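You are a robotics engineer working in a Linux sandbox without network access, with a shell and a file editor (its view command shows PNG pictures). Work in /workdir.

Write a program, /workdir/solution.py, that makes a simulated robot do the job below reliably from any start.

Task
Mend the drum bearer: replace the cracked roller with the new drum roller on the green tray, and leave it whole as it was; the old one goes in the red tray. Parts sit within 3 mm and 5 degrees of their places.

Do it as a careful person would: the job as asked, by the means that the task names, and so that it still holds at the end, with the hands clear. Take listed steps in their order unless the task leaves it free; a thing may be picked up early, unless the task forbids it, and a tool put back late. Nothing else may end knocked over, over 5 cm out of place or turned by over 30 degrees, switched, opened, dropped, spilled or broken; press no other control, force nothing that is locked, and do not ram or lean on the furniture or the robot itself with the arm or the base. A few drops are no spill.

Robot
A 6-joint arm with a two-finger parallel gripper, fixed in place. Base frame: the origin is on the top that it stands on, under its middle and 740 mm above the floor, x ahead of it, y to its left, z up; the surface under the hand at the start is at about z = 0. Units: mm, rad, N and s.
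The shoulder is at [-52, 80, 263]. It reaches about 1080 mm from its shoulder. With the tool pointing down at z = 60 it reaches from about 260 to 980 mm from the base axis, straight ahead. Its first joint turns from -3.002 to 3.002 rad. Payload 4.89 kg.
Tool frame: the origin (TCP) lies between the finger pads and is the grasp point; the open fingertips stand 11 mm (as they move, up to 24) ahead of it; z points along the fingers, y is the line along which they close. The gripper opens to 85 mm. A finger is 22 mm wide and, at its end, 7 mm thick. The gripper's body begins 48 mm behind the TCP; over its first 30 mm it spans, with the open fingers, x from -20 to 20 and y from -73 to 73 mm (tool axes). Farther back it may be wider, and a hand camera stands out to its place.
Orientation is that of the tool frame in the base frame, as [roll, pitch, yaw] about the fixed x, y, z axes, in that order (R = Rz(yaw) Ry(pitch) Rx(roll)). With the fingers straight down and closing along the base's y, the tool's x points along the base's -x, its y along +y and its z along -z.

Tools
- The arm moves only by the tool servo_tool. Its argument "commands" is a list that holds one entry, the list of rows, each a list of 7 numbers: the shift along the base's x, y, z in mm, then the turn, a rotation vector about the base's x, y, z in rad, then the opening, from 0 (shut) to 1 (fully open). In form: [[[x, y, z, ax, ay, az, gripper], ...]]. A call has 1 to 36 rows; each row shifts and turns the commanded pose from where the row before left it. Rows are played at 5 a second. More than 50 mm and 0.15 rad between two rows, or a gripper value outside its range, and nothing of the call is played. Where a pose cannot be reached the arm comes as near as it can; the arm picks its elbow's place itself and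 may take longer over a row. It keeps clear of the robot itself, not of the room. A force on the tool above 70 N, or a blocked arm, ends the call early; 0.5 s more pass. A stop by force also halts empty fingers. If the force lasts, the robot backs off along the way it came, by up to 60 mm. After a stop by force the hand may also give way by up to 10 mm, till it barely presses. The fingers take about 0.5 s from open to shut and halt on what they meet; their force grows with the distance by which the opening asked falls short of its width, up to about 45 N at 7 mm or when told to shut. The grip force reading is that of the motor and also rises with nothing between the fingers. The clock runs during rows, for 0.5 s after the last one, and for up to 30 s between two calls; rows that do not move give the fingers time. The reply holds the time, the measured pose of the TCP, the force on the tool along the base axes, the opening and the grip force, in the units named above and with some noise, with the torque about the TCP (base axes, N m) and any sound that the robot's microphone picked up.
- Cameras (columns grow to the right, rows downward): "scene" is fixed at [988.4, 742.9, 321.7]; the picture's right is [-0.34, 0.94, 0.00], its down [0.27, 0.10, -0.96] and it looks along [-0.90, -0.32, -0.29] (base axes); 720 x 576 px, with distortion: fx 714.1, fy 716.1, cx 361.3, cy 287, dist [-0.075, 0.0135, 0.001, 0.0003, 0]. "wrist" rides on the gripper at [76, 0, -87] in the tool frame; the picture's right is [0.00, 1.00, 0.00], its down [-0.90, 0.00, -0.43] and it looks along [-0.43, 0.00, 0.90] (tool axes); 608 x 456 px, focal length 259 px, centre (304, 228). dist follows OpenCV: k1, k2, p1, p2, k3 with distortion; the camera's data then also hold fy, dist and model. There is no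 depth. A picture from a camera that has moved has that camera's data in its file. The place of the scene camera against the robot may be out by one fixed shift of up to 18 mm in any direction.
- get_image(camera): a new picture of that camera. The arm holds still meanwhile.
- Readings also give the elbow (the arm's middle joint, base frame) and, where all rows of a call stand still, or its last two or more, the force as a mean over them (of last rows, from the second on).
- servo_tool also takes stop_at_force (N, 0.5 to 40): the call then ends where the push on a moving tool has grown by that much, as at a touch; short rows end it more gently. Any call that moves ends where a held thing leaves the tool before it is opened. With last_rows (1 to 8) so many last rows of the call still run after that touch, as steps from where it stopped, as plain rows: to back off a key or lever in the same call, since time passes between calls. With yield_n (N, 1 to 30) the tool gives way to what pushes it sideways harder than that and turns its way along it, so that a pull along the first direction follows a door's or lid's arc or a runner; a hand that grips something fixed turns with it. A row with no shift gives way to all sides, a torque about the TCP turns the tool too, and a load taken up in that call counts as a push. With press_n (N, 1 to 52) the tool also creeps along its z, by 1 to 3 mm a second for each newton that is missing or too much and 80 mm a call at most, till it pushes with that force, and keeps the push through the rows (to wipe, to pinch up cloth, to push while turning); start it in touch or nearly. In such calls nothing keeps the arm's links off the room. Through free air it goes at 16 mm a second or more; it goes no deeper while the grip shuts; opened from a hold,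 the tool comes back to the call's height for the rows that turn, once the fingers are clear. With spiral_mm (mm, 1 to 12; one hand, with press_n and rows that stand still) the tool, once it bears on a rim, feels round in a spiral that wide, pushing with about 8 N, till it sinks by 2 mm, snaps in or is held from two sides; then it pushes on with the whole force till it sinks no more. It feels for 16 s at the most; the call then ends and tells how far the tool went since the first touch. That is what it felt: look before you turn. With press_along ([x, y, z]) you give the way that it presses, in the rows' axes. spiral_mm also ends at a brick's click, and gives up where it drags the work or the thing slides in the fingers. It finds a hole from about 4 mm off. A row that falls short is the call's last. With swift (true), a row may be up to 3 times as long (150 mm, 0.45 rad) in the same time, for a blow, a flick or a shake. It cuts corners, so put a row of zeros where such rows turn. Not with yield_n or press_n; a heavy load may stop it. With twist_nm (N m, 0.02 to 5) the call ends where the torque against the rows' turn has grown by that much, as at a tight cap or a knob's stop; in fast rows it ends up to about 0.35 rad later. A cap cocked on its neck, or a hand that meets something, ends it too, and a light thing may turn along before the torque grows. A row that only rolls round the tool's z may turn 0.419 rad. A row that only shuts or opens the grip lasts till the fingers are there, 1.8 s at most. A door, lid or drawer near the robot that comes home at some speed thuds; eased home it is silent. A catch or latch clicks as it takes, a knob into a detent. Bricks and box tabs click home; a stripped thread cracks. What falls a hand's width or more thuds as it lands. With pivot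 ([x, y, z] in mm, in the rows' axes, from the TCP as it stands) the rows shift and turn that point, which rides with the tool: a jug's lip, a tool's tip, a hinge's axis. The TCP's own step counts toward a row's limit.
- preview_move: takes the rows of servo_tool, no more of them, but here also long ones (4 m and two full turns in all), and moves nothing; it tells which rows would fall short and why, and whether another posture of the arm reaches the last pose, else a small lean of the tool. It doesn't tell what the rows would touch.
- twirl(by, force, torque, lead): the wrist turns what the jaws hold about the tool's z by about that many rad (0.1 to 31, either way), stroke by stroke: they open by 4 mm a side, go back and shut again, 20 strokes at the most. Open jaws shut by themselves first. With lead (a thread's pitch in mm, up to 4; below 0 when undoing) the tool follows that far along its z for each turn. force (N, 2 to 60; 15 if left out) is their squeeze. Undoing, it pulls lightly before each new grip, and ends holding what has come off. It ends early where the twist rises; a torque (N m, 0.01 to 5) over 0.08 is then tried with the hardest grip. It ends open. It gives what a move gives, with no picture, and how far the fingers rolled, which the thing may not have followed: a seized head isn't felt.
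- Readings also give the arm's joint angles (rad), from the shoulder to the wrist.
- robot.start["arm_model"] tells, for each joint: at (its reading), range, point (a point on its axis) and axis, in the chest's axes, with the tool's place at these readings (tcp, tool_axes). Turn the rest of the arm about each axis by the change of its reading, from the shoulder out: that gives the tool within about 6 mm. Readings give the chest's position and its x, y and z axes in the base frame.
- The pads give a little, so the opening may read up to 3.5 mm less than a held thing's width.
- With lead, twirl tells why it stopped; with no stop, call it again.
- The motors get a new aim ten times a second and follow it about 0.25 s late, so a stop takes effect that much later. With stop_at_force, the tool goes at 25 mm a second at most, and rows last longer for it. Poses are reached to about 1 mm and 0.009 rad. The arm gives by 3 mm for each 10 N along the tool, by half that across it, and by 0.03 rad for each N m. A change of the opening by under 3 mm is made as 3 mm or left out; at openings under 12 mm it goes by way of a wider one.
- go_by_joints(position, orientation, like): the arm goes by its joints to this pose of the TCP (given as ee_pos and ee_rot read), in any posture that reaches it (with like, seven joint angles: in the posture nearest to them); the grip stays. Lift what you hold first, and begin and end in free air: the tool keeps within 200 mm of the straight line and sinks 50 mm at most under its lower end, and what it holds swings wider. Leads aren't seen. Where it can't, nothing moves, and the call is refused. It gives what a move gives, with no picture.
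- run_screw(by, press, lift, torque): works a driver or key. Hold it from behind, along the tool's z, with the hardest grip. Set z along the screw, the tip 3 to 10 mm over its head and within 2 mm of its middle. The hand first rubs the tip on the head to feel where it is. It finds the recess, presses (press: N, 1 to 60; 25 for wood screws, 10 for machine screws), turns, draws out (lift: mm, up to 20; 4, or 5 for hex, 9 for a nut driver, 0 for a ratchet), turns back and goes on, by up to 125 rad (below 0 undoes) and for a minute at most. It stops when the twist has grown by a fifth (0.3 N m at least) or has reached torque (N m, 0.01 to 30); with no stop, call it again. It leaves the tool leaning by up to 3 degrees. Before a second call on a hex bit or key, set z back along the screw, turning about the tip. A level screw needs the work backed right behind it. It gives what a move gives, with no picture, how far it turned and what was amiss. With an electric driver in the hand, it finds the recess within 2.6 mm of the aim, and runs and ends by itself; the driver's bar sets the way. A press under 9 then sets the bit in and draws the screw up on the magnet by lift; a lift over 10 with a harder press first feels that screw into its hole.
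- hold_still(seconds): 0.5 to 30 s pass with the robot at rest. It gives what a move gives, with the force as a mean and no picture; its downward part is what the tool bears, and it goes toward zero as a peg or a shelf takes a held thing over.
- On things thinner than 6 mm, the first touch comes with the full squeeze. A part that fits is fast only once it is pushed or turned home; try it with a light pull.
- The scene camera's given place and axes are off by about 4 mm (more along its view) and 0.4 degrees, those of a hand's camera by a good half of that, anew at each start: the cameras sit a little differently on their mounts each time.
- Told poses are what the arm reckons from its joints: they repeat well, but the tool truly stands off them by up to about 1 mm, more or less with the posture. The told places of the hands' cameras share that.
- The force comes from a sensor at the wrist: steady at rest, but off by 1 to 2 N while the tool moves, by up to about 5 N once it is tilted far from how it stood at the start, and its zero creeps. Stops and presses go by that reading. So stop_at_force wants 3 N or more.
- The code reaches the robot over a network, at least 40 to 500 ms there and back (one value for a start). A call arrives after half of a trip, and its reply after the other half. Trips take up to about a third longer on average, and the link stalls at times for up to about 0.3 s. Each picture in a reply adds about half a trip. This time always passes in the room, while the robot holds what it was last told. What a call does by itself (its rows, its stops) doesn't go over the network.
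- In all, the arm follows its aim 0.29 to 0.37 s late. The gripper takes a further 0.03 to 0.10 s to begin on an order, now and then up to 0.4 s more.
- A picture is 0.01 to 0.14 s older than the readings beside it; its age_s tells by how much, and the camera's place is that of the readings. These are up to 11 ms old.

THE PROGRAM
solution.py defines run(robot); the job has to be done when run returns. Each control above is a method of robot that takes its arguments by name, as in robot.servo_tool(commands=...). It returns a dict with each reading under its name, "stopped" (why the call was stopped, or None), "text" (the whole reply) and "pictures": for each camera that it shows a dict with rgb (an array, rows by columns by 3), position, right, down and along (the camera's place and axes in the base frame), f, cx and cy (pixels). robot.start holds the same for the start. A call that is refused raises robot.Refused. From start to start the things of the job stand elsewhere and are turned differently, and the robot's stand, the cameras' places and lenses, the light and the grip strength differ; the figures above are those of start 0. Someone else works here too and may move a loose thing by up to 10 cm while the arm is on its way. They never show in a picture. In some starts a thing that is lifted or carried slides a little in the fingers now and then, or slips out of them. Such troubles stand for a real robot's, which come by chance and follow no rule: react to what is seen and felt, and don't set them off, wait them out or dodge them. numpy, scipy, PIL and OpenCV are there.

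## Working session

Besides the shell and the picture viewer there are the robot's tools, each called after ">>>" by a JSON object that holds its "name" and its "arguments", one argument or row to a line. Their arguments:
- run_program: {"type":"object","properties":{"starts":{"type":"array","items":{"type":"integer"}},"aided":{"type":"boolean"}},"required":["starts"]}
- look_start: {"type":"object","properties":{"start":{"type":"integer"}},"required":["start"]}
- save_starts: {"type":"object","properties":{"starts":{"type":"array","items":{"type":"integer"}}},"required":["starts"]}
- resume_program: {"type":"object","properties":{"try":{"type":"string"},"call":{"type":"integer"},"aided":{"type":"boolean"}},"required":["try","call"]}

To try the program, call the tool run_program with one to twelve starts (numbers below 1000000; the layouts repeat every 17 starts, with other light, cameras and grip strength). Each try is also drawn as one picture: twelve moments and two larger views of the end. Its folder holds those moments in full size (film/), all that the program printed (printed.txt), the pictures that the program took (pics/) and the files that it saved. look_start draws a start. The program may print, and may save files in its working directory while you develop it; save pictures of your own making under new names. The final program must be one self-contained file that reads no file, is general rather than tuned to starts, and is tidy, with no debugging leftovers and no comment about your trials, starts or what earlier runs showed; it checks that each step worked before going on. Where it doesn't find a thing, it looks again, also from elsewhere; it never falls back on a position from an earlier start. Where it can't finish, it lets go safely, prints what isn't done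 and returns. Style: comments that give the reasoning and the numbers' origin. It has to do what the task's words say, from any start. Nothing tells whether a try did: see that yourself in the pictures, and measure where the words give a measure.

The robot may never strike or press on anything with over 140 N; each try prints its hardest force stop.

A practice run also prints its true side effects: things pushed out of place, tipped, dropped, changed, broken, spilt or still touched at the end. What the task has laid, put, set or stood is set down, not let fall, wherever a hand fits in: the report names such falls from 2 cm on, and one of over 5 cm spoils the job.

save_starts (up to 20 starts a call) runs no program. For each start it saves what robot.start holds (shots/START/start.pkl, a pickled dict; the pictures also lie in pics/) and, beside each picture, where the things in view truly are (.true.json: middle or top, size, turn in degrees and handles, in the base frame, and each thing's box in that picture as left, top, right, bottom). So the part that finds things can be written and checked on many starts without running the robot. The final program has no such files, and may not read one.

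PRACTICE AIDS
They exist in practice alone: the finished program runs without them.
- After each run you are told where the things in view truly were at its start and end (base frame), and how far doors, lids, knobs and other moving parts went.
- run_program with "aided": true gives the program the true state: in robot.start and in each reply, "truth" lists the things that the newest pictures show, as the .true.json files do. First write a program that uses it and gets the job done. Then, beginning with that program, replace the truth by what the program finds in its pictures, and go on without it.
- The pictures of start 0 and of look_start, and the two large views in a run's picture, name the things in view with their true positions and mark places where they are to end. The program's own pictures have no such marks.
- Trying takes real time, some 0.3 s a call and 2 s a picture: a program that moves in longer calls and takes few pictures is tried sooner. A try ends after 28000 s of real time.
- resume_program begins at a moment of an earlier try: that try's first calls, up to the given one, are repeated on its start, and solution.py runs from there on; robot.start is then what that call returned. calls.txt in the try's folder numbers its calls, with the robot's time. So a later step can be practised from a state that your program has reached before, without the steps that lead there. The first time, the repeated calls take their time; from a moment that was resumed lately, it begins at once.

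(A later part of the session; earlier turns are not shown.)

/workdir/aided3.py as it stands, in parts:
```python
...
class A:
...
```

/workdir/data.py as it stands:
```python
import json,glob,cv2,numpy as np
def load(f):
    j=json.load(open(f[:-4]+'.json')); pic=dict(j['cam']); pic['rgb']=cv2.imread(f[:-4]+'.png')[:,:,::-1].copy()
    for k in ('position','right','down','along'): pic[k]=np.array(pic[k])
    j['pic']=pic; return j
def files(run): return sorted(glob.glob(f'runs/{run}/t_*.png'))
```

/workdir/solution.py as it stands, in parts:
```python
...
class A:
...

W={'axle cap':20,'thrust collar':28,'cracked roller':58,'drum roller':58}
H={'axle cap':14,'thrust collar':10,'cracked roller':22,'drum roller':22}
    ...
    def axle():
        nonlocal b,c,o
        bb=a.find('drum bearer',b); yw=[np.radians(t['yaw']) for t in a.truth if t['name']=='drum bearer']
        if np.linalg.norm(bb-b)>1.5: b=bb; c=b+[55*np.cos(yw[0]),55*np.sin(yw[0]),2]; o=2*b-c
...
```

View /workdir/v/m.png

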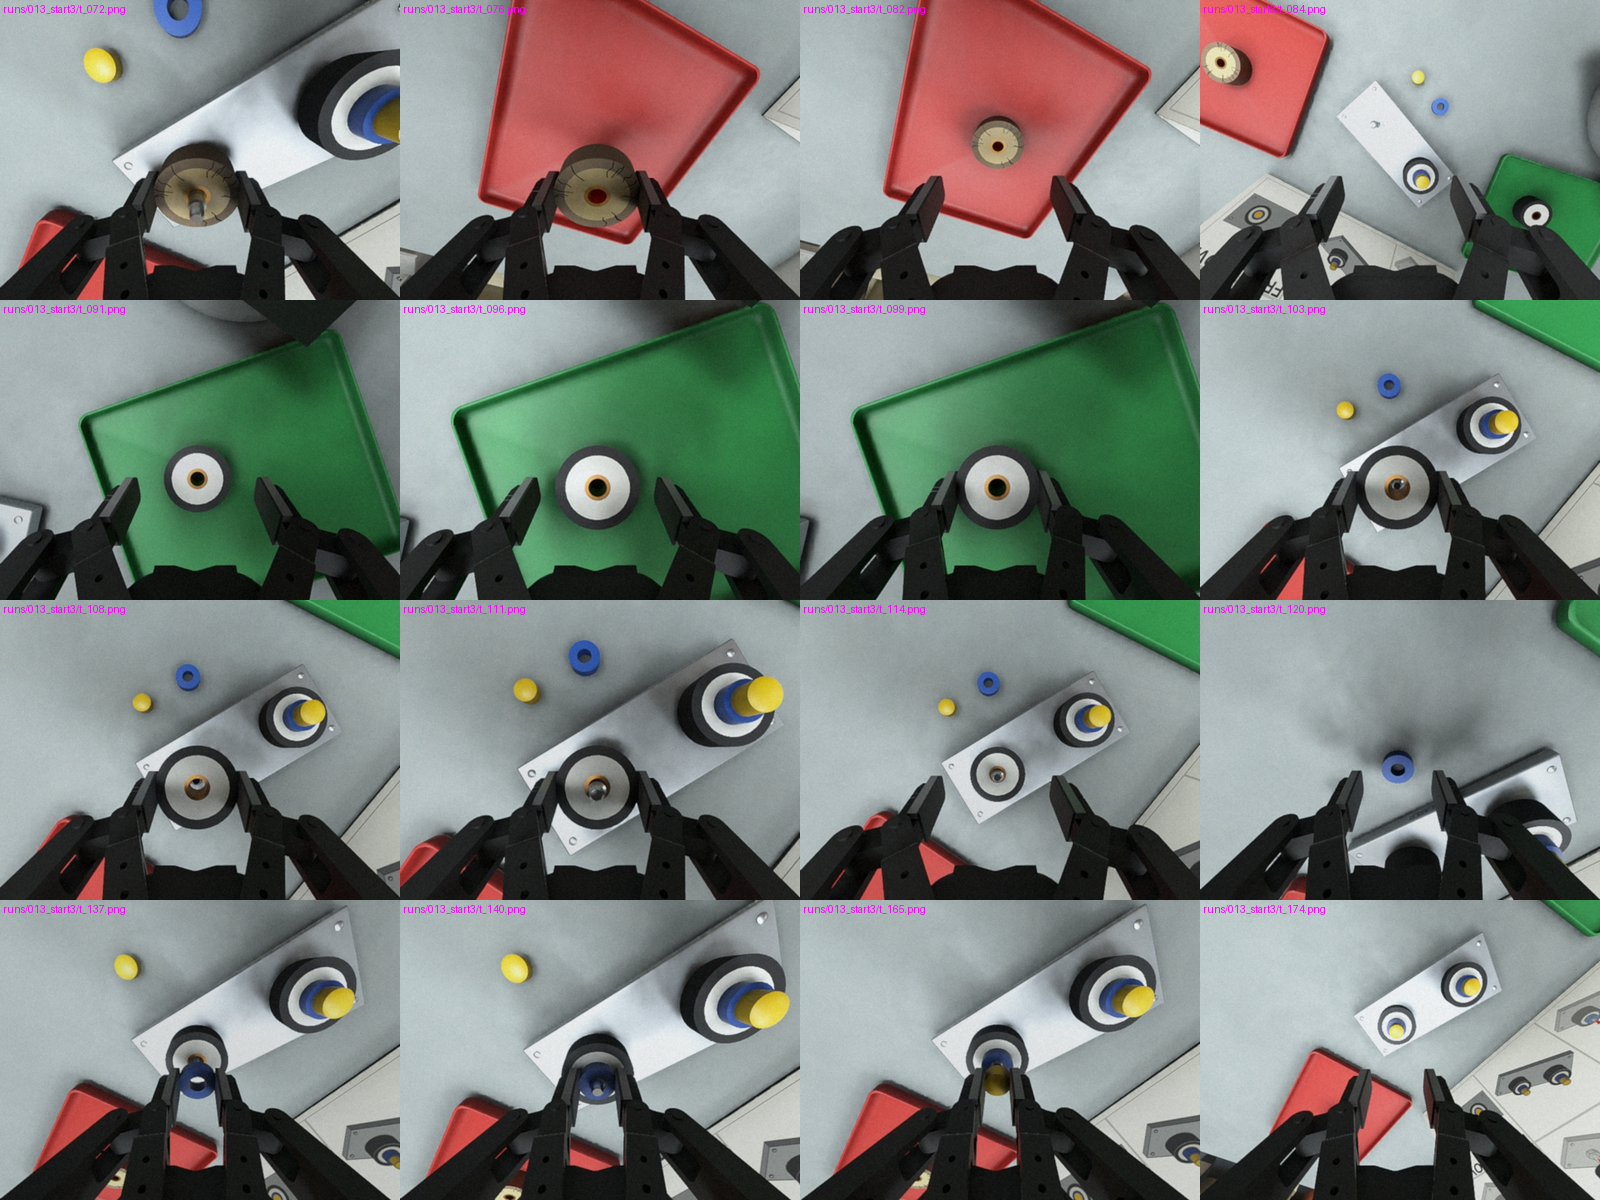

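View /workdir/v/m1.png

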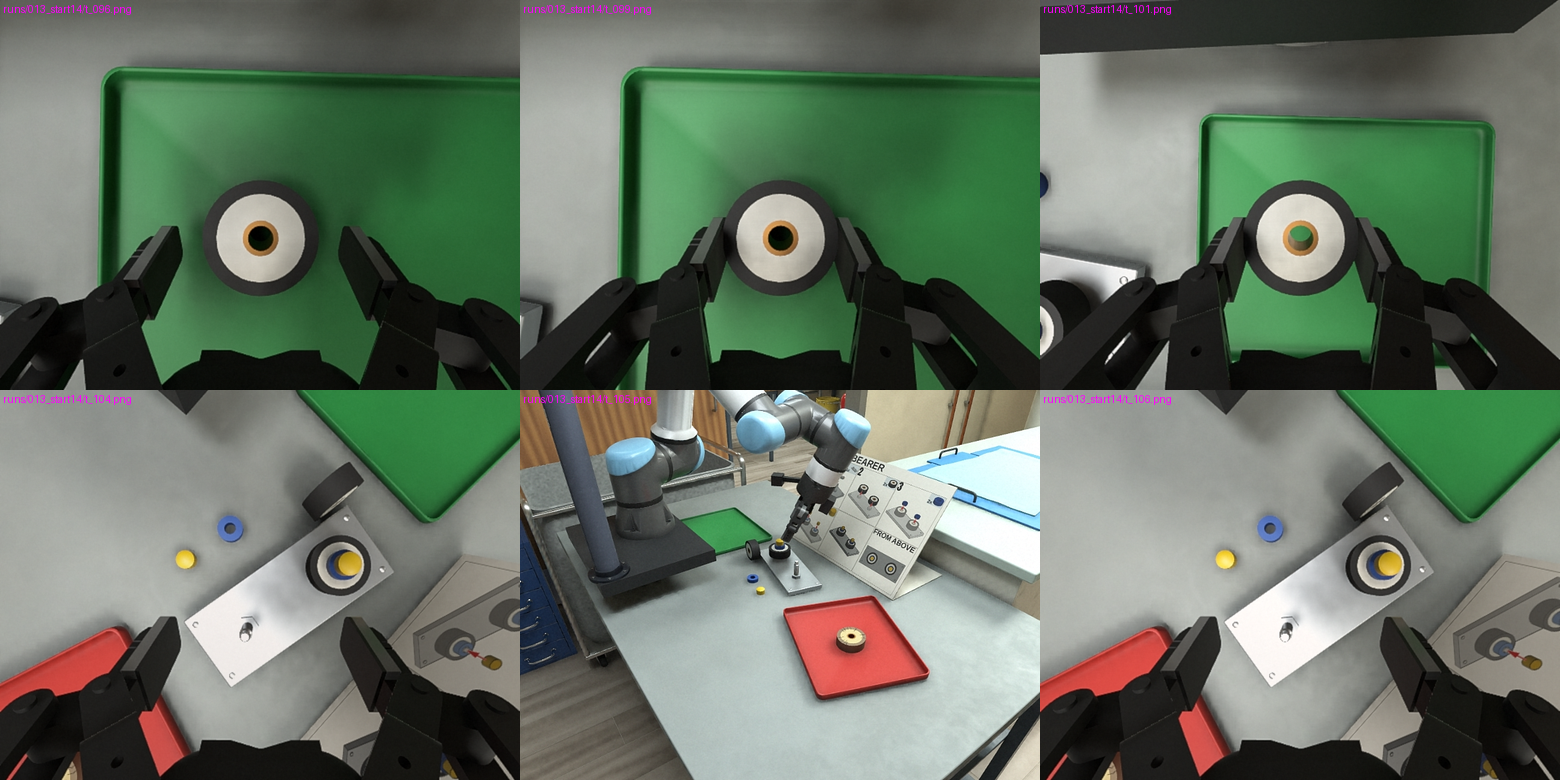

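```bash
cd /workdir
cat > p1_vision.py <<'E'
"""Replace the cracked roller of the drum bearer with the new one.

Each axle carries, from below, a roller, a thrust collar and a snap-on cap.
The program takes cap and collar off the cracked roller's axle and parks them
on the table, lays the cracked roller in the red tray, and builds the axle up
again with the new roller.

All four parts are plain cylinders of known size, so they are measured by
fitting their outlines to the edges in the hand camera's pictures.  Every move
of a part runs in one loop: look where it is, stop if that is its place,
otherwise fetch it and look again.  That loop also deals with a part that was
shifted by someone else or has slipped from the fingers.

Units are mm, rad and N in the robot's base frame; the table is at z = 0.
"""
import copy
from collections import namedtuple

import cv2
import numpy as np
from scipy import ndimage
from scipy.spatial.transform import Rotation

# ---------------------------------------------------------------- the things

# Sizes as measured on the parts.  `seat` is the height of the underside when
# the part sits on its axle, `disc` the radius of a roller's light face inside
# the tyre, `colour` the key by which View finds the part.
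Part = namedtuple("Part", "name radius height seat disc colour")
CAP = Part("axle cap", 10.0, 14.0, 55.0, None, "yellow")
COLLAR = Part("thrust collar", 14.0, 10.0, 45.0, None, "blue")
OLD_ROLLER = Part("cracked roller", 29.0, 22.0, 23.0, 22.3, "brown")
NEW_ROLLER = Part("new roller", 29.0, 22.0, 23.0, 22.3, "black")

AXLE_SPACING = 110.0
AXLE_TOP = 64.0
PLATE_LENGTH, PLATE_WIDTH, PLATE_TOP = 220.0, 90.0, 12.0
TRAY_FLOOR, TRAY_RIM = 4.0, 20.0
UP = np.array([0.0, 0.0, 1.0])


def unit(vector):
    return vector / np.linalg.norm(vector, axis=-1, keepdims=True)


def heading(angle):
    return np.stack([np.cos(angle), np.sin(angle)], axis=-1)


def gap(a, b):
    """Distance between two places, seen from above."""
    return float(np.hypot(a[0] - b[0], a[1] - b[1]))


# ------------------------------------------------------------------ pictures

class View:
    """One picture with its camera, in colours that make the table (1, 1, 1)."""

    def __init__(self, picture):
        self.told_origin = np.array(picture["position"], float)
        self.told_axes = np.array([picture[k] for k in ("right", "down", "along")], float)
        self.origin, self.axes = self.told_origin, self.told_axes
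        self.focal = np.array([picture["f"], picture.get("fy", picture["f"])], float)
        self.middle = np.array([picture["cx"], picture["cy"]], float)
        # Only k1 matters: the other terms shift the picture's corner by 2 px.
        self.bend = float(picture["dist"][0]) if "dist" in picture else 0.0

        # A blur of 0.8 px calms the grain.  Most of the nearly grey pixels
        # that are neither black nor burnt out show the table; dividing by
        # them removes the camera's colour cast and exposure.
        rgb = cv2.GaussianBlur(np.asarray(picture["rgb"], np.float32), (0, 0), 0.8)
        some = rgb[::4, ::4].reshape(-1, 3)
        level = some.mean(axis=1)
        grey = (level > 60) & (level < 245) & (np.ptp(some, axis=1) < 0.3 * level)
        rgb /= np.median(some[grey], axis=0) if grey.sum() > 200 else 170.0
        r, g, b = np.moveaxis(rgb, 2, 0)
        self.total = r + g + b + 0.15      # the 0.15 keeps grain in black from counting as colour
        self.layers = {"yellow": np.minimum(r, g) - b, "blue": b - np.maximum(r, g),
                       "red": r - np.maximum(g, b), "green": g - np.maximum(r, b),
                       "light": rgb.max(axis=2), "dark": -rgb.max(axis=2)}

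    def mounted(self, error):
        """This view with the camera shifted and turned by `error` (own axes)."""
        view = copy.copy(self)
        view.origin = self.told_origin + error[:3] @ self.told_axes
        view.axes = Rotation.from_rotvec(error[3:]).as_matrix() @ self.told_axes
        return view

    def project(self, points):
        seen = (points - self.origin) @ self.axes.T
        flat = seen[..., :2] / np.maximum(seen[..., 2:], 1.0)
        if self.bend:
            flat = flat * (1 + self.bend * np.minimum((flat ** 2).sum(-1, keepdims=True), 1.0))
        return flat * self.focal + self.middle

    def ray(self, pixel):
        flat = (np.asarray(pixel) - self.middle) / self.focal
        return unit(np.append(flat / (1 + self.bend * (flat @ flat)), 1.0) @ self.axes)

    def on_level(self, pixel, z):
        """Where the pixel's ray meets the height z; None if it never does."""
        ray = self.ray(pixel)
        if ray[2] > -0.05:
            return None
        return self.origin + ray * (z - self.origin[2]) / ray[2]

    def shows(self, pixels, margin=2):
        rows, columns = self.total.shape
        return np.all((pixels >= margin) & (pixels < [columns - 1 - margin, rows - 1 - margin]), axis=-1)

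    @staticmethod
    def sample(image, pixels):
        return ndimage.map_coordinates(np.asarray(image, np.float32), [pixels[..., 1], pixels[..., 0]],
                                       order=1, mode="nearest")

    def mask(self, colour):
        """The pixels of one colour.

        A colour's share is its lead over the other channels divided by the
        brightness, so shade hardly changes it.  Cap, collar and trays have
        shares of 0.15 to 0.35 and the cracked roller 0.04 to 0.12 of yellow;
        the new tyre is grey and a third as light as the table.
        """
        share = {name: self.layers[name] / self.total for name in ("yellow", "blue", "red", "green")}
        if colour == "brown":
            return (share["yellow"] > 0.022) & (share["red"] > 0) & (share["red"] < 0.17)
        if colour == "black":
            return (self.layers["light"] < 0.55) & (np.max(list(share.values()), axis=0) < 0.05)
        if colour == "yellow":
            return (share["yellow"] > 0.125) & (share["red"] < 0.12) & (share["green"] < 0.03)
        return share[colour] > 0.1

    def patches(self, colour):
        """Convex outlines of the connected patches of a colour, largest first."""
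        mask = cv2.morphologyEx(self.mask(colour).astype(np.uint8), cv2.MORPH_OPEN, np.ones((2, 2), np.uint8))
        contours, _ = cv2.findContours(mask, cv2.RETR_EXTERNAL, cv2.CHAIN_APPROX_SIMPLE)
        hulls = [cv2.convexHull(contour) for contour in contours]
        return sorted((h for h in hulls if cv2.contourArea(h) > 12), key=cv2.contourArea, reverse=True)

    def sightings(self, part, z):
        """Places at height z where a patch has the part's colour and about its size."""
        places = []
        for hull in self.patches(part.colour):
            moments = cv2.moments(hull)
            place = self.on_level(np.array([moments["m10"], moments["m01"]]) / moments["m00"], z)
            if place is not None:
                # From any side the cylinder covers about as much as a ball of its radius.
                sight = place - self.origin
                slant = unit(sight) @ self.axes[2]
                radius = np.sqrt(moments["m00"] / np.pi * slant ** 3) * np.linalg.norm(sight) / self.focal[0]
                if 0.55 < radius / part.radius < 1.6:
                    places.append(place)
        return places


# ------------------------------------------------------- fitting to the edges

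# An edge of a body as a camera sees it: points and tangents in the body's own
# frame, and the layer that is higher on its inner side (None: either way).
Edge = namedtuple("Edge", "points tangents layer")


class Cylinder:
    """A part at a pose."""

    def __init__(self, part, centre, axis=UP):
        self.part, self.centre, self.axis = part, np.array(centre, float), unit(np.array(axis, float))
        # The shortest turn from upright to the axis; it varies smoothly as the fit tilts the axis.
        x, y, z = self.axis
        self.frame = np.array([[1 - x * x / (1 + z), -x * y / (1 + z), -x],
                               [-x * y / (1 + z), 1 - y * y / (1 + z), -y], [x, y, z]])

    @classmethod
    def seated(cls, part, axle, lift=0.0):
        return cls(part, [axle[0], axle[1], part.seat + part.height / 2 + lift])

    @property
    def tilt(self):
        return float(np.arccos(min(1.0, abs(self.axis[2]))))

    @property
    def underside(self):
        """Height of the lowest point."""
        return self.centre[2] - self.part.height / 2 * np.cos(self.tilt) - self.part.radius * np.sin(self.tilt)

    def place(self, points):
        return self.centre + points @ self.frame

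    def edges(self, view):
        radius, half = self.part.radius, self.part.height / 2
        eye = self.frame @ (view.origin - self.centre)
        turn = np.linspace(0, 2 * np.pi, 48, endpoint=False)
        out = np.column_stack([heading(turn), 0 * turn])
        along = np.cross(UP, out)
        side_seen = out @ eye > radius
        points, tangents, discs = [], [], []
        for end in (1, -1):
            # A rim is on the outline where just one of its two faces is seen.
            end_seen = end * eye[2] > half
            points.append((out * radius + end * half * UP)[side_seen != end_seen])
            tangents.append(along[side_seen != end_seen])
            if self.part.disc and end * eye[2] - half > 0.3 * np.linalg.norm(eye):
                discs.append(Edge(out * self.part.disc + end * half * UP, along, "light"))
        if np.hypot(*eye[:2]) > radius + 0.3 * abs(eye[2]):
            # Seen from aslant, two straight flanks join the rims.
            for sign in (1, -1):
                flank = np.arctan2(eye[1], eye[0]) + sign * np.arccos(radius / np.hypot(*eye[:2]))
                points.append([[*heading(flank) * radius, z] for z in np.linspace(-0.6, 0.6, 4) * half])
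                tangents.append([UP] * 4)
        layer = "dark" if self.part.disc else self.part.colour
        return [Edge(np.vstack(points), np.vstack(tangents), layer)] + discs

    def hides(self, view, points):
        """Which of the points lie behind this body, with 1.5 mm to spare."""
        start = (points - self.centre) @ self.frame.T
        way = self.frame @ (view.origin - self.centre) - start
        hidden = np.zeros(len(points), bool)
        for z in np.linspace(-0.5, 0.5, 5) * self.part.height:
            share = (z - start[:, 2]) / np.where(abs(way[:, 2]) > 1e-6, way[:, 2], 1e-6)
            crossing = start[:, :2] + share[:, None] * way[:, :2]
            hidden |= (share > -0.001) & (np.hypot(*crossing.T) < self.part.radius + 1.5)
        return hidden


class Plate:
    """The top face of the bearer's plate, given by its two axles."""

    def __init__(self, axle, other_axle):
        self.centre = np.append((axle + other_axle) / 2, PLATE_TOP)
        x, y = unit(axle - other_axle)
        self.frame = np.array([[x, y, 0], [-y, x, 0], UP])

    def place(self, points):
        return self.centre + points @ self.frame

    def edges(self, view):
        long = [[x * PLATE_LENGTH, y * PLATE_WIDTH, 0] for y in (-0.5, 0.5) for x in np.linspace(-0.47, 0.47, 24)]
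        short = [[x * PLATE_LENGTH, y * PLATE_WIDTH, 0] for x in (-0.5, 0.5) for y in np.linspace(-0.42, 0.42, 8)]
        tangents = [[1, 0, 0]] * len(long) + [[0, 1, 0]] * len(short)
        # Bright steel mirrors the room, so it may be lighter or darker than the table.
        return [Edge(np.array(long + short), np.array(tangents, float), None)]

    def distance(self, places):
        """How far places lie outside the plate, seen from above."""
        local = (np.asarray(places)[..., :2] - self.centre[:2]) @ self.frame[:2, :2].T
        return np.linalg.norm(np.maximum(abs(local) - [PLATE_LENGTH / 2, PLATE_WIDTH / 2], 0), axis=-1)


Match = namedtuple("Match", "points normals targets sought")


def match(view, body, covers, reach):
    """Search the picture across the body's visible edges, `reach` px either way."""
    steps = np.arange(-reach - 1, reach + 1.1, 0.5)
    middle = view.project(body.centre)
    points, normals, targets, sought = [], [], [], 0
    for edge in body.edges(view):
        world = body.place(edge.points)
        pixels = view.project(world)
        seen = view.shows(pixels)
        for cover in covers:
            seen &= ~cover.hides(view, world)
        along = unit(view.project(body.place(edge.points + 0.1 * edge.tangents)) - pixels + 1e-9)[seen]
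        pixels = pixels[seen]
        normal = along[:, ::-1] * [1, -1]
        normal *= np.where(((pixels - middle) * normal).sum(axis=1) < 0, -1, 1)[:, None]
        lines = pixels[:, None] + steps[:, None] * normal[:, None]
        layer = view.layers[edge.layer or "light"]
        profile = np.mean([view.sample(layer, lines + side * along[:, None]) for side in (-1, 0, 1)], axis=0)
        fall = profile[:, :-2] - profile[:, 2:]            # per pixel, going outward
        if edge.layer is None:
            fall = abs(fall)
        # Take the steepest peak, with a mild liking for near ones.  The grain
        # alone makes slopes of up to about 0.01 per pixel.
        peaks = (fall[:, 1:-1] >= fall[:, :-2]) & (fall[:, 1:-1] > fall[:, 2:]) & (fall[:, 1:-1] > 0.015)
        worth = peaks * fall[:, 1:-1] / (1 + (steps[2:-2] / reach) ** 2)
        hit = np.flatnonzero(peaks.any(axis=1))
        best = worth[hit].argmax(axis=1)
        before, top, after = (fall[hit, best + k] for k in range(3))
        offset = steps[2:-2][best] + 0.25 * (before - after) / (before - 2 * top + after)
        points.append(edge.points[seen][hit])
        normals.append(normal[hit])
        targets.append((pixels[hit] * normal[hit]).sum(axis=1) + offset)
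        sought += len(pixels)
    return Match(np.vstack(points), np.vstack(normals), np.concatenate(targets), sought)


def match_all(scene, reach):
    """`scene` lists (view, bodies); later bodies may hide earlier ones."""
    return [match(view, body, bodies[i + 1:], reach) for view, bodies in scene for i, body in enumerate(bodies)]


def misfits(scene, matches):
    pairs = [(view, body) for view, bodies in scene for body in bodies]
    return [(view.project(body.place(m.points)) * m.normals).sum(axis=1) - m.targets
            for (view, body), m in zip(pairs, matches)]


def support(scene):
    """The share of the edge points that the pictures confirm to within a pixel."""
    matches = match_all(scene, 2)
    confirmed = sum((abs(misfit) < 1).sum() for misfit in misfits(scene, matches))
    return confirmed / max(30 * len(scene), sum(m.sought for m in matches))


def fit(scene_at, start, spread, reaches=(8, 4, 2, 2)):
    """Find the values for which scene_at(values) lies on the pictures' edges.

    Gauss-Newton with Cauchy weights, so that fingers and shadows don't pull.
    `spread` says how far each value may well be from `start`; it decides only
    what the pictures leave open.  Returns the values and their support.
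    """
    start, spread = np.array(start, float), np.array(spread, float)
    values = start.copy()
    for reach in reaches:
        matches = match_all(scene_at(values), reach)
        now = np.concatenate(misfits(scene_at(values), matches))
        slopes = np.column_stack([(np.concatenate(misfits(scene_at(values + nudge), matches)) - now) * 100
                                  for nudge in np.diag(spread / 100)])
        drift, step = (values - start) / spread, np.zeros(len(start))
        for width in (reach, reach / 2, reach / 4, reach / 4):
            weighted = slopes.T / (1 + ((now + slopes @ step) / width) ** 2)
            step = -np.linalg.solve(weighted @ slopes + np.eye(len(start)), weighted @ now + drift)
        values += step * spread
    return values, support(scene_at(values))


def stack(axle, parts=(NEW_ROLLER, COLLAR, CAP), lift=0.0):
    return [Cylinder.seated(part, axle, lift) for part in parts]
E
cat > t1.py <<'E'
import data, numpy as np, cv2, time, pickle, json
from p1_vision import *
def T(j,n): return [np.array(t['centre']) for t in j['truth'] if t['name']==n]
def stacks(v):
    out=[]
    for p in v.sightings(CAP,62):
        x,s=fit(lambda x:[(v,stack(x))],p[:2],[10,10],(4,2,2))
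        a=np.linspace(0,2*np.pi,24,endpoint=False)
        pts=np.vstack([np.column_stack([x+r*heading(a),a*0+45]) for r in (19,25.5)])
        ok=~np.any([b.hides(v,pts) for b in stack(x)[1:]],axis=0)
        br=v.sample(v.mask('brown'),v.project(pts[ok])).mean()
        out.append((x,s,br))
    return out
if __name__=='__main__':
  for s in range(17):
    st=pickle.load(open(f'shots/{s}/start.pkl','rb')); j={'truth':json.load(open(f'shots/{s}/pics/000_scene.true.json'))['things']}
    c=T(j,'cracked roller')[0]; o=2*T(j,'drum bearer')[0]-c
    for cam in ('scene','wrist'):
        t=time.time(); v=View(st['pictures'][cam]); r=stacks(v)
        print(s,cam,'%.2f'%(time.time()-t),' | '.join('%s%3.0f s%.2f b%.2f'%('CO'[int(gap(x,o)<gap(x,c))],min(gap(x,c),gap(x,o)),su,b) for x,su,b in sorted(r,key=lambda r:-r[1])[:4]))
  for s in (2,3,4,5,6,7,8,9,10,11,12,14):
    j=data.load(f'runs/013_start{s}/t_003.png');c=T(j,'cracked roller')[0]; o=2*T(j,'drum bearer')[0]-c
    r=stacks(View(j['pic']))
    print(s,' | '.join('%s%3.0f s%.2f b%.2f'%('CO'[int(gap(x,o)<gap(x,c))],min(gap(x,c),gap(x,o)),su,b) for x,su,b in sorted(r,key=lambda r:-r[1])[:4]))
E
python t1.py
```

```text
0 scene 0.10 O 16 s0.86 b0.00 | C 12 s0.72 b0.96 | O504 s0.14 b0.00
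0 wrist 0.04 C  4 s1.00 b0.95
1 scene 0.08 O 14 s0.84 b0.00 | C 13 s0.81 b1.00 | O269 s0.23 b0.00
1 wrist 0.05 O  2 s0.99 b0.04 | C  1 s0.93 b1.00 | C246 s0.28 b0.09
2 scene 0.07 C 15 s0.92 b0.94 | O 16 s0.92 b0.00 | C412 s0.23 b0.00
2 wrist 0.05 O  5 s0.89 b0.00 | C  4 s0.87 b1.00
3 scene 0.07 C 15 s0.85 b0.99 | O 17 s0.76 b0.00 | O266 s0.25 b0.00
3 wrist 0.04 C  3 s0.89 b1.00
4 scene 0.08 C 32 s0.89 b1.00 | O 36 s0.83 b0.03 | O328 s0.25 b0.00
4 wrist 0.05 C  2 s0.95 b1.00 | O  4 s0.91 b0.08
5 scene 0.08 C  6 s0.98 b0.99 | O  6 s0.97 b0.00 | O274 s0.26 b0.00
5 wrist 0.03 
6 scene 0.08 O 18 s0.84 b0.00 | C 16 s0.80 b1.00 | O239 s0.22 b0.00
6 wrist 0.05 C  4 s0.95 b1.00 | O  5 s0.91 b0.00
7 scene 0.08 C 13 s0.99 b1.00 | O 14 s0.98 b0.00 | C408 s0.26 b0.00
7 wrist 0.06 O  3 s0.84 b0.00 | C  4 s0.77 b0.96 | C342 s0.18 b0.00
8 scene 0.08 O 10 s0.95 b0.01 | C 11 s0.89 b1.00 | C282 s0.20 b0.00
8 wrist 0.05 C  2 s0.90 b1.00 | O  2 s0.82 b0.00
9 scene 0.08 C  8 s0.97 b0.99 | O  9 s0.94 b0.03 | O285 s0.15 b0.01
9 wrist 0.05 O  2 s0.87 b0.00 | C  3 s0.81 b0.99
10 scene 0.08 O  8 s0.99 b0.03 | C  8 s0.96 b1.00 | O357 s0.25 b0.02
10 wrist 0.05 O  4 s0.97 b0.03 | C  4 s0.90 b1.00
11 scene 0.09 C  8 s0.90 b1.00 | O  7 s0.84 b0.00 | O308 s0.24 b0.05
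11 wrist 0.05 O  1 s0.89 b0.00 | C  2 s0.88 b1.00
12 scene 0.07 C 15 s0.88 b0.99 | O 16 s0.77 b0.00 | C364 s0.26 b0.00
12 wrist 0.05 C  1 s0.74 b0.87 | O  2 s0.68 b0.02
13 scene 0.07 C  3 s0.96 b1.00 | O  2 s0.95 b0.05 | O292 s0.21 b0.00
13 wrist 0.06 C  2 s0.98 b0.96 | O  3 s0.94 b0.00 | O293 s0.22 b0.00
14 scene 0.08 O  7 s0.96 b0.00 | C  6 s0.92 b0.94 | O261 s0.22 b0.00
14 wrist 0.05 C  3 s0.94 b1.00 | O255 s0.25 b0.00
15 scene 0.07 C  8 s0.97 b1.00 | O  9 s0.97 b0.02 | O393 s0.23 b0.00
15 wrist 0.05 C  8 s0.96 b0.97 | O345 s0.15 b0.00
16 scene 0.07 C 11 s0.96 b1.00 | O 13 s0.91 b0.35 | O448 s0.22 b0.03
16 wrist 0.04 O413 s0.13 b0.00
2 C  4 s0.94 b0.96 | O  5 s0.86 b0.00
3 C  3 s0.93 b0.84 | O  4 s0.92 b0.00 | O258 s0.24 b0.03
4 O  2 s0.91 b0.00 | C  2 s0.91 b0.88 | O371 s0.16 b0.03
5 O  1 s0.94 b0.00 | C  1 s0.94 b0.92 | C276 s0.24 b0.03
6 C  4 s0.98 b0.99 | O  6 s0.92 b0.00 | O217 s0.25 b0.05
7 C  3 s0.90 b0.92 | O  4 s0.90 b0.00 | C398 s0.15 b0.03
8 O  4 s0.95 b0.00 | C  3 s0.80 b0.92 | C269 s0.27 b0.08
9 C  4 s0.94 b0.93 | O  5 s0.80 b0.03 | O313 s0.24 b0.03
10 O  4 s0.93 b0.00 | C  3 s0.93 b0.94
11 C  1 s1.00 b0.95 | O  2 s0.93 b0.00 | O334 s0.17 b0.02
12 C  1 s0.76 b0.83 | O  1 s0.69 b0.00 | C342 s0.25 b0.05
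14 O  7 s0.95 b0.01 | C  5 s0.92 b0.99 | O205 s0.23 b0.08
```

```bash
cd /workdir; cat > t2.py <<'E'
import data, numpy as np, cv2, time, pickle, json, sys
from p1_vision import *
from t1 import T, stacks
np.set_printoptions(precision=2,suppress=True,linewidth=200)
def calibrate(views,c,o,zs=1.0):
    def scene(x):
        bodies=[*stack(x[6:8],lift=x[10]),*stack(x[8:10],lift=x[10])]
        return [(v.mounted(x[:6]),bodies) for v in views]
    return fit(scene,[0]*6+[*c,*o,0],[3]*3+[.006]*3+[6]*4+[zs],(14,8,4,2,2))
S=(2,3,4,5,6,7,8,9,10,11,12,14)
if __name__=='__main__':
  cal={}
  for s in S:
    J=[data.load(f'runs/013_start{s}/t_{n:03d}.png') for n in (3,5,7,9,11,13,16,18,23)]
    V=[View(j['pic']) for j in J]; j=J[0]; c=T(j,'cracked roller')[0]; o=[p for p in T(j,'drum roller') if p[2]>30][0]
    r=[x for x in stacks(V[0]) if x[1]>.5]; r.sort(key=lambda x:-x[2])
    t=time.time(); x,su=calibrate(V[:7],r[0][0],r[1][0]); t=time.time()-t
    x2,su2=calibrate([V[i] for i in (0,3,4,5)],r[0][0],r[1][0])
    held=[fit(lambda y:[(v.mounted(x[:6]),stack(y,lift=x[10]))],x[6:8],[3,3],(2,2))[0]-x[6:8] for v in V[7:]]
    print(s,'%.1fs %.2f'%(t,su),x[:3],np.degrees(x[3:6]),'dc',x[6:8]-c[:2],'do',x[8:10]-o[:2],'z %.2f'%x[10],'L %.2f'%gap(x[6:8],x[8:10]),*held,'| sub',x2[6:8]-x[6:8],'%.2f'%(x2[10]-x[10]))
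    cal[s]=x
  pickle.dump(cal,open('cal.pkl','wb'))
E
python t2.py
```

```text
2 0.3s 0.89 [ 3.1  -2.36  0.44] [-0.11  0.24 -0.24] dc [ 0.32 -0.03] do [ 0.01 -0.61] z -0.21 L 110.95 [0.07 0.11] [ 0.17 -0.25] | sub [-0.04  0.05] -0.01
3 0.3s 0.88 [ 1.44 -1.11 -2.71] [ 0.04 -0.26 -0.18] dc [0.15 0.35] do [-1.29  0.35] z 0.48 L 111.10 [0.16 0.19] [0.26 0.01] | sub [-0.   -0.02] 0.16
4 0.3s 0.92 [-0.77 -1.28 -5.81] [ 0.08 -0.16  0.18] dc [-1.03  1.3 ] do [-0.72  0.32] z -0.11 L 110.80 [0.2  0.12] [0.2  0.34] | sub [-0.02 -0.11] -0.27
5 0.3s 0.91 [-1.25 -1.06 -1.05] [ 0.33 -0.29  0.16] dc [-0.    0.29] do [-0.94 -0.22] z 0.29 L 110.97 [0.03 0.08] [0.04 0.5 ] | sub [-0.03 -0.11] -0.17
6 0.3s 0.90 [-0.49  3.49 -2.51] [ 0.21  0.08 -0.1 ] dc [ 0.61 -0.19] do [0.09 0.56] z 0.37 L 110.86 [-0.07 -0.03] [ 0.04 -0.16] | sub [-0.01  0.05] -0.06
7 0.3s 0.88 [-0.29 -0.06  0.89] [0.12 0.36 0.02] dc [ 0.23 -0.2 ] do [ 0.02 -0.72] z 0.15 L 111.09 [0.12 0.27] [0.05 0.17] | sub [ 0.05 -0.02] -0.10
8 0.3s 0.90 [ 1.86  1.33 -3.92] [-0.05 -0.13 -0.1 ] dc [0.1  0.19] do [-0.26 -0.78] z 0.20 L 111.02 [ 0.28 -0.12] [0.19 0.29] | sub [ 0.01 -0.05] 0.28
9 0.3s 0.88 [ 2.72  0.93 -4.99] [ 0.27 -0.04 -0.17] dc [0.17 0.06] do [-0.83  1.1 ] z 0.49 L 111.14 [ 0.03 -0.18] [ 0.3  -0.05] | sub [ 0.07 -0.  ] 0.14
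10 0.3s 0.88 [0.04 1.45 0.34] [0.2  0.11 0.13] dc [-0.15  0.05] do [-1.59 -0.26] z -0.18 L 111.02 [0.13 0.14] [0.29 0.29] | sub [ 0.02 -0.04] 0.05
11 0.3s 0.93 [-0.05  0.16 -3.55] [0.32 0.01 0.09] dc [-0.5   1.17] do [-0.56 -0.3 ] z 0.15 L 110.85 [0.27 0.1 ] [-0.01  0.02] | sub [ 0.02 -0.14] -0.20
12 0.3s 0.87 [ 0.45  0.26 -9.65] [ 0.14 -0.02 -0.2 ] dc [-1.3   0.09] do [-2.13 -0.72] z 0.32 L 111.00 [-0.15  0.2 ] [0.16 0.09] | sub [ 0.02 -0.06] -0.06
14 0.3s 0.89 [-0.27  0.94  4.41] [ 0.52 -0.01  0.09] dc [0.28 0.25] do [-0.1   1.22] z -0.04 L 110.97 [ 0.07 -0.02] [ 0.12 -0.09] | sub [-0.02 -0.04] 0.30
```

```bash
cd /workdir; cat > t3.py <<'E'
import data, numpy as np, cv2, time, pickle, json, sys
from p1_vision import *
from t1 import T, stacks
from t2 import S
import p1_vision as pv
np.set_printoptions(precision=2,suppress=True,linewidth=200)
cal=pickle.load(open('cal.pkl','rb'))
# residual per edge type and view
for s in S[:12:2]:
    x=cal[s]
    J=[data.load(f'runs/013_start{s}/t_{n:03d}.png') for n in (3,5,7,9,11,13,16,18,23)]
    V=[View(j['pic']).mounted(x[:6]) for j in J]
    rows={}
    for v in V[3:]:
        for k,ax in (('c',x[6:8]),('o',x[8:10])):
            B=stack(ax,lift=x[10]); sc=[(v,B)]; M=match_all(sc,2); R=misfits(sc,M)
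            for b,m,r in zip(B,M,R):
                if not len(r): continue
                scale=np.linalg.norm(v.origin-b.centre)/v.focal[0]
                rad=np.hypot(*m.points[:,:2].T); top=m.points[:,2]>b.part.height/2-.01; bot=m.points[:,2]<-b.part.height/2+.01
                for nm,sel in (('disc',rad<b.part.radius-1),('top',top&(rad>b.part.radius-1)),('bot',bot),('flank',~top&~bot)):
                    rows.setdefault(k+b.part.name[-3:]+nm,[]).extend(-r[sel]*scale)
    print(s,' '.join('%s %.2f'%(k,np.median(v)) for k,v in rows.items() if len(v)>5))
x=cal[6]; j=data.load('runs/013_start6/t_018.png'); v=View(j['pic']).mounted(x[:6]); k=4
im=cv2.resize(j['pic']['rgb'][:,:,::-1],None,fx=k,fy=k,interpolation=cv2.INTER_CUBIC)
for ax in (x[6:8],x[8:10]):
    B=stack(ax,lift=x[10]); sc=[(v,B)]; M=match_all(sc,2); R=misfits(sc,M)
    for b,m,r in zip(B,M,R):
        p=v.project(b.place(m.points))
        for q,n,e in zip(p,m.normals,r):
            cv2.circle(im,tuple(np.round((q+.5)*k-.5).astype(int)),2,(0,0,255),-1); cv2.circle(im,tuple(np.round((q-n*e+.5)*k-.5).astype(int)),1,(0,255,0),-1)
cv2.imwrite('v/m.png',im[80*k:310*k,240*k:600*k])
E
python t3.py
```

```text
2 clerdisc -0.06 clertop 0.14 clerbot 0.14 clerflank 0.10 clartop 0.13 clarbot -0.20 clarflank 0.03 ccaptop -0.62 ccapbot -0.08 ccapflank -0.14 olerdisc -0.04 olertop 0.17 olerbot 0.05 olerflank 0.05 olartop 0.12 olarbot -0.16 olarflank -0.15 ocaptop -1.08 ocapbot -0.10 ocapflank -0.07
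4 clerdisc -0.10 clertop 0.16 clerbot -0.00 clerflank 0.05 clartop 0.16 clarbot -0.30 clarflank 0.01 ccaptop -0.42 ccapbot -0.15 ccapflank -0.25 olerdisc -0.05 olertop 0.18 olerbot -0.02 olerflank 0.05 olartop 0.20 olarbot -0.12 olarflank -0.11 ocaptop -0.63 ocapbot 0.04 ocapflank 0.08
6 clerdisc -0.13 clertop 0.14 clerbot 0.17 clerflank 0.21 clartop 0.21 clarbot -0.12 clarflank 0.06 ccaptop -0.52 ccapbot -0.02 ccapflank -0.06 olerdisc -0.19 olertop 0.36 olerbot 0.05 olerflank 0.16 olartop 0.27 olarbot -0.17 olarflank -0.12 ocaptop -0.73 ocapbot -0.24 ocapflank 0.07
8 clerdisc 0.02 clertop 0.05 clerbot 0.02 clerflank 0.07 clartop 0.19 clarbot -0.33 clarflank -0.02 ccaptop -0.47 ccapbot -0.20 ccapflank -0.23 olerdisc 0.05 olertop 0.09 olerbot -0.04 olerflank 0.13 olartop 0.08 olarbot -0.25 olarflank -0.20 ocaptop -0.59 ocapbot -0.10 ocapflank -0.02
10 clerdisc -0.08 clertop 0.10 clerbot 0.01 clerflank 0.00 clartop 0.10 clarbot -0.31 clarflank -0.01 ccaptop -0.54 ccapbot -0.09 ccapflank -0.21 olerdisc 0.05 olertop 0.30 olerbot 0.06 olerflank 0.24 olartop 0.22 olarbot -0.19 olarflank -0.02 ocaptop -0.62 ocapbot -0.03 ocapflank 0.04
12 clerdisc 0.02 clertop 0.04 clerbot 0.01 clerflank 0.02 clartop 0.06 clarbot -0.42 clarflank -0.07 ccaptop -0.60 ccapbot -0.21 ccapflank -0.32 olerdisc 0.17 olertop 0.09 olerbot -0.15 olerflank 0.07 olartop 0.12 olarbot -0.33 olarflank -0.09 ocaptop -0.49 ocapbot 0.01 ocapflank -0.15
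```

View /workdir/v/m.png

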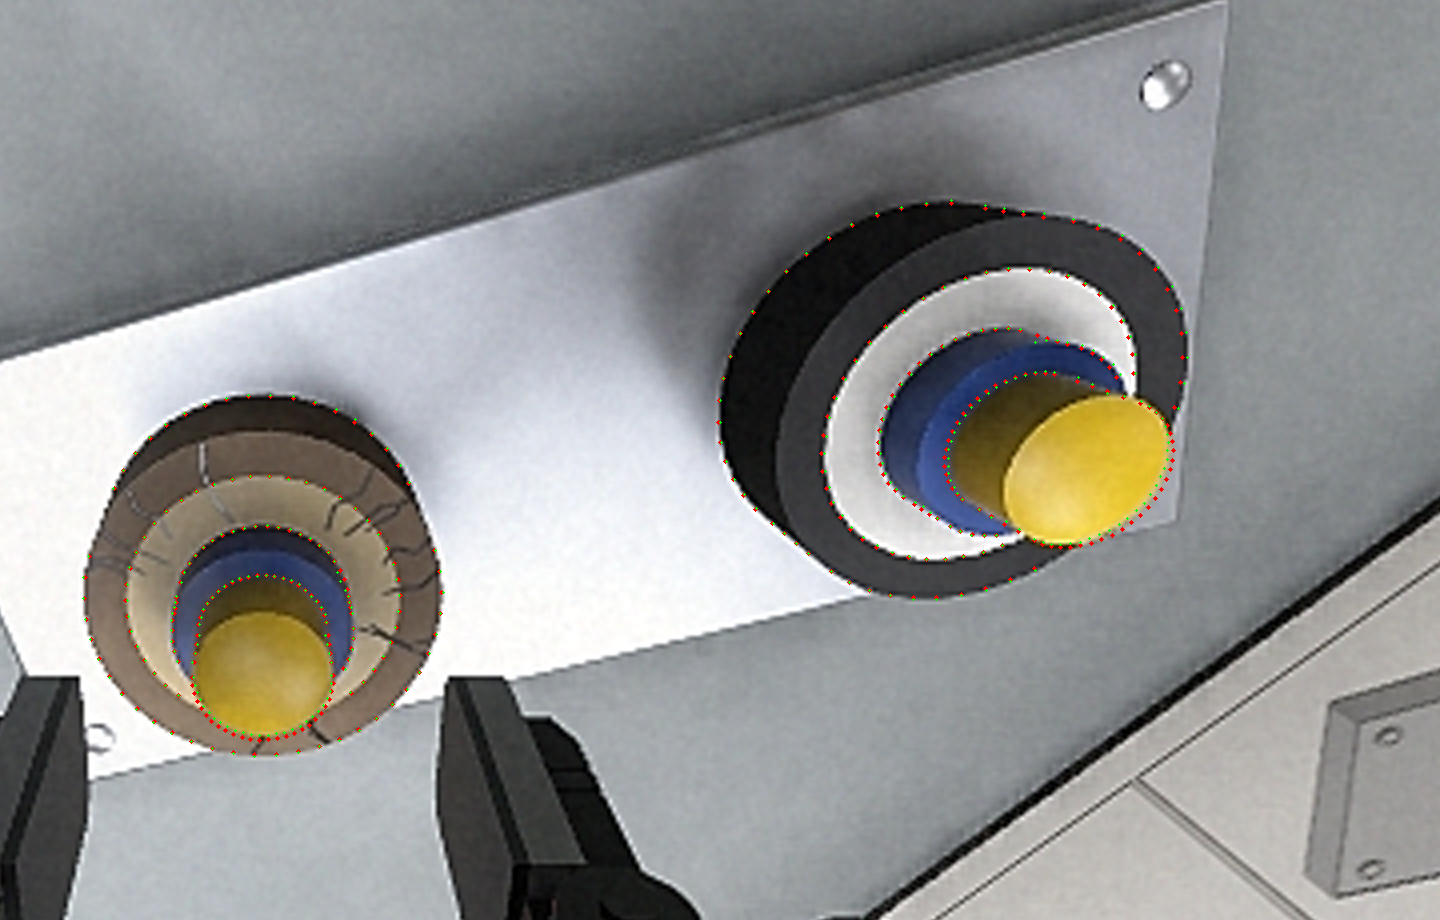

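```bash
cd /workdir; cat > t4.py <<'E'
import data, numpy as np, cv2, time, pickle, json, sys
from p1_vision import *
from t2 import S
np.set_printoptions(precision=2,suppress=True,linewidth=200)
cal=pickle.load(open('cal.pkl','rb')); A=[]
for s in S:
    x=cal[s]
    V=[View(data.load(f'runs/013_start{s}/t_{n:03d}.png')['pic']) for n in (3,5,7,9,11,13,16,18,23)]
    def scene(x):
        d=x[11:]
        P=(NEW_ROLLER._replace(radius=29+d[0],disc=22.3+d[1],height=22+d[7],seat=23-d[7]),COLLAR._replace(radius=14+d[2],height=10+d[5]),CAP._replace(radius=10+d[3],height=14+d[4],seat=55+d[5]))
        return P
    # dims enter through the local points, so re-derive by scaling
    class Sc(Cylinder):
        def __init__(s,part,new,axle,lift):
            Cylinder.__init__(s,part,[axle[0],axle[1],new.seat+new.height/2+lift]); s.new=new
        def place(s,p):
            r=np.hypot(p[:,0],p[:,1]); disc=r<s.part.radius-1
            k=np.where(disc,(s.new.disc or 1)/(s.part.disc or 1),s.new.radius/s.part.radius)
            return s.centre+np.column_stack([p[:,0]*k,p[:,1]*k,p[:,2]*s.new.height/s.part.height])
    def sc(x):
        P=scene(x); B=[Sc(a,b,ax,x[10]) for ax in (x[6:8],x[8:10]) for a,b in zip((NEW_ROLLER,COLLAR,CAP),P)]
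        return [(v.mounted(x[:6]),B) for v in V]
    y,su=fit(sc,[*x,0,0,0,0,-1,0,0,0],[3]*3+[.006]*3+[6]*4+[1]+[1]*8,(2,2,2))
    print(s,'%.2f'%su,y[:3],'z %.2f'%y[10],'L %.2f'%gap(y[6:8],y[8:10]),y[6:8]-x[6:8],y[11:]); A.append(y[11:])
print(np.mean(A,0))
E
python t4.py
```

```text
2 0.95 [ 3.02 -2.    1.32] z 0.49 L 110.10 [-0.  0.] [-0.2  -0.22 -0.14 -0.17 -1.56 -0.09  0.    0.41]
3 0.92 [ 1.59 -0.56 -1.66] z 1.28 L 110.22 [-0.03  0.02] [-0.23 -0.13 -0.2  -0.22 -1.19 -0.08  0.    0.3 ]
4 0.97 [-0.63 -0.88 -4.58] z 0.92 L 109.69 [0.02 0.02] [-0.29 -0.3  -0.17 -0.15 -1.48 -0.19  0.    0.07]
5 0.96 [-1.2  -0.72  0.14] z 1.40 L 109.75 [-0.02  0.02] [-0.34 -0.23 -0.2  -0.22 -1.13 -0.35  0.   -0.  ]
6 0.95 [-0.25  4.   -1.48] z 1.11 L 109.94 [-0.02  0.03] [-0.14 -0.32 -0.11 -0.13 -1.53  0.05  0.    0.1 ]
7 0.95 [-0.25  0.19  1.55] z 1.05 L 110.30 [-0.02  0.04] [-0.27 -0.09 -0.15 -0.22 -1.11 -0.45  0.    0.13]
8 0.96 [ 2.08  1.81 -2.37] z 1.39 L 109.48 [ 0.   -0.02] [-0.45 -0.28 -0.29 -0.25 -1.46 -0.18  0.    0.21]
9 0.95 [ 2.95  1.49 -3.84] z 1.21 L 110.17 [-0.02  0.01] [-0.27 -0.14 -0.18 -0.25 -1.46  0.06  0.    0.29]
10 0.94 [0.19 1.75 1.13] z 0.68 L 110.16 [0.   0.03] [-0.19 -0.19 -0.13 -0.18 -1.28 -0.1   0.    0.21]
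11 0.97 [ 0.16  0.69 -2.14] z 1.08 L 109.62 [-0.   -0.05] [-0.29 -0.34 -0.15 -0.16 -1.35 -0.2   0.    0.06]
12 0.93 [ 0.37  0.72 -8.45] z 1.27 L 109.89 [-0.01  0.03] [-0.36 -0.14 -0.26 -0.3  -1.33 -0.21  0.    0.1 ]
14 0.94 [-0.2   1.12  4.94] z 0.51 L 110.37 [0.04 0.03] [-0.1  -0.17 -0.09 -0.13 -1.32 -0.09  0.    0.16]
[-0.26 -0.21 -0.17 -0.2  -1.35 -0.15  0.    0.17]
```

```bash
cd /workdir; python - <<'E'
s=open('p1_vision.py').read()
s=s.replace('''# the tyre, `colour` the key by which View finds the part.''','''# the tyre, `colour` the key by which View finds the part.  The cap's height is
# that of its wall; the shallow dome on top hardly shows in its outline.''')
s=s.replace('CAP = Part("axle cap", 10.0, 14.0,','CAP = Part("axle cap", 10.0, 12.7,').replace('22.3, "','22.1, "')
s=s.replace('''        radius, half = self.part.radius, self.part.height / 2
''','''        # Blur makes a round outline look about 0.2 mm smaller than it is.
        radius, half = self.part.radius - 0.2, self.part.height / 2
''')
open('p1_vision.py','w').write(s)
E
sed -i 's/zs=1.0/zs=0.01/' t2.py; python t2.py; grep -n "held\|SLID" runs/013_start2/log.txt | head -40; cat runs/013_start2/printed.txt | head -40
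```

```text
2 0.3s 0.95 [ 2.99 -2.14  1.49] [-0.14  0.21 -0.19] dc [ 0.31 -0.02] do [ 0.62 -0.12] z 0.00 L 110.17 [0.07 0.1 ] [ 0.04 -0.16] | sub [-0.03  0.06] -0.00
3 0.3s 0.91 [ 1.43 -1.23 -0.97] [ 0.01 -0.26 -0.18] dc [0.1  0.32] do [-0.68  0.56] z 0.00 L 110.39 [0.16 0.18] [ 0.26 -0.1 ] | sub [ 0.06 -0.05] -0.00
4 0.3s 0.97 [-0.74 -1.21 -4.44] [ 0.07 -0.15  0.18] dc [-1.06  1.29] do [-0.29  0.98] z 0.00 L 109.99 [0.2  0.08] [0.15 0.19] | sub [-0.01 -0.08] -0.00
5 0.3s 0.95 [-1.19 -1.19  0.51] [ 0.33 -0.28  0.14] dc [-0.04  0.26] do [-0.52  0.36] z 0.00 L 110.20 [0.04 0.05] [0.03 0.37] | sub [-0.02 -0.08] -0.00
6 0.3s 0.94 [-0.39  3.49 -0.85] [ 0.16  0.11 -0.13] dc [ 0.56 -0.17] do [ 0.25 -0.13] z 0.00 L 110.12 [-0.03 -0.02] [ 0.01 -0.14] | sub [-0.02  0.03] -0.00
7 0.3s 0.94 [-0.32 -0.13  2.3 ] [0.12 0.35 0.08] dc [ 0.18 -0.21] do [0.19 0.03] z 0.00 L 110.31 [0.15 0.28] [0.01 0.05] | sub [0.05 0.  ] -0.00
8 0.3s 0.96 [ 1.86  1.19 -2.41] [-0.04 -0.12 -0.08] dc [0.07 0.16] do [-0.2 -0. ] z 0.00 L 110.21 [ 0.26 -0.12] [0.17 0.2 ] | sub [ 0.01 -0.04] -0.00
9 0.3s 0.94 [ 2.7   0.94 -3.18] [ 0.21 -0.05 -0.17] dc [0.12 0.04] do [-0.17  0.86] z 0.00 L 110.40 [ 0.06 -0.1 ] [ 0.28 -0.05] | sub [ 0.08 -0.04] -0.00
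10 0.3s 0.93 [0.11 1.59 1.52] [0.17 0.13 0.12] dc [-0.19  0.04] do [-0.91  0.04] z 0.00 L 110.23 [0.12 0.08] [0.24 0.17] | sub [ 0.05 -0.03] -0.00
11 0.2s 0.97 [ 0.05  0.07 -1.93] [0.31 0.04 0.07] dc [-0.52  1.13] do [-0.04  0.29] z 0.00 L 110.01 [0.24 0.07] [-0.08 -0.15] | sub [ 0.03 -0.11] -0.00
12 0.3s 0.93 [ 0.41  0.13 -8.07] [ 0.14 -0.03 -0.17] dc [-1.33  0.1 ] do [-1.83 -0.07] z 0.00 L 110.27 [-0.15  0.17] [ 0.11 -0.05] | sub [ 0.02 -0.05] -0.00
14 0.3s 0.92 [-0.18  1.03  5.69] [0.49 0.01 0.1 ] dc [0.29 0.29] do [-0.27  0.52] z 0.00 L 110.20 [ 0.07 -0.01] [0.06 0.01] | sub [-0.06 -0.07] -0.00
17:   held axle cap first [ 0.2  0.2 17.6] 0
19:   held axle cap up [ 0.2  0.2 18.4] 0
21:   held axle cap over [ 1.2  0.1 18.7] 0
23:   held axle cap down [ 0.7  0.2 17.7] 0
36:   held thrust collar first [ 0.1  0.3 18.9] 3
38:   held thrust collar up [ 0.9 -0.  19.9] 3
40:   held thrust collar over [ 0.6  0.7 19.2] 3
42:   held thrust collar down [ 0.7  0.4 19.6] 3
55:   held cracked roller first [ 0.8  0.2 12.4] 0
57:   held cracked roller up [ 0.9  0.1 12.7] 0
59:   held cracked roller over [ 0.3  0.5 12.2] 0
61:   held cracked roller down [ 0.7  0.2 11.9] 0
76:   held drum roller first [-0.6 -0.2 15.3] 0
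78:   held drum roller up [-0.6 -0.1 15.7] 0
80:   held drum roller over [-1.  -0.5 15.7] 0
85:   held drum roller above [-0.6 -0.3 14.9] 0
87:110 spiral 147.4 [525.5, -311.2, 48.0] e [0.0, 0.0, 0.0] F [0.32, 0.19, 3.71] w 57.6 42.6 ['the tool went since the first touch: [-0.7, 0.9, -31.5]', 'stopped in row 2: it sank and bears again, or is held from two sides; the commanded pose is now the measured one']
100:   held thrust collar first [ 0.5  0.1 20.4] 0
102:   held thrust collar up [ 0.3  0.7 19.9] 0
104:   held thrust collar over [ 1.2  0.2 20.6] 0
109:   held thrust collar above [ 0.2  0.1 19.8] 0
122:   held axle cap first [ 0.6  0.4 19.7] 0
124:   held axle cap up [-0.2  0.5 19.3] 0
126:   held axle cap over [ 0.6 -0.3 19.7] 0
131:   held axle cap above [ 0.3  0.1 19.4] 0
133:166 spiral 218.1 [520.2, -308.3, 83.6] e [0.0, 0.0, 0.0] F [0.19, 2.57, 7.51] w 19.6 44.9 ['the tool went since the first touch: [-0.5, 0.6, 0.2]', 'stopped in row 2: it sank and bears again, or is held from two sides; the commanded pose is now the measured one']
pull pop [0.4, 0.4, -0.6] 0.4 45.1
30 SLID axle cap over [ 1.  -0.1  1.1] tilt 0 w 19.6
51 SLID thrust collar up [ 0.8 -0.3  1. ] tilt 3 w 28.0
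53 SLID thrust collar over [0.5 0.4 0.3] tilt 3 w 27.6
55 SLID thrust collar down [0.6 0.1 0.7] tilt 3 w 27.6
fit drum roller 30.2 -1.2
fit thrust collar -0.5
fit axle cap 7.6 2.5 snap 28.35 0.6
```

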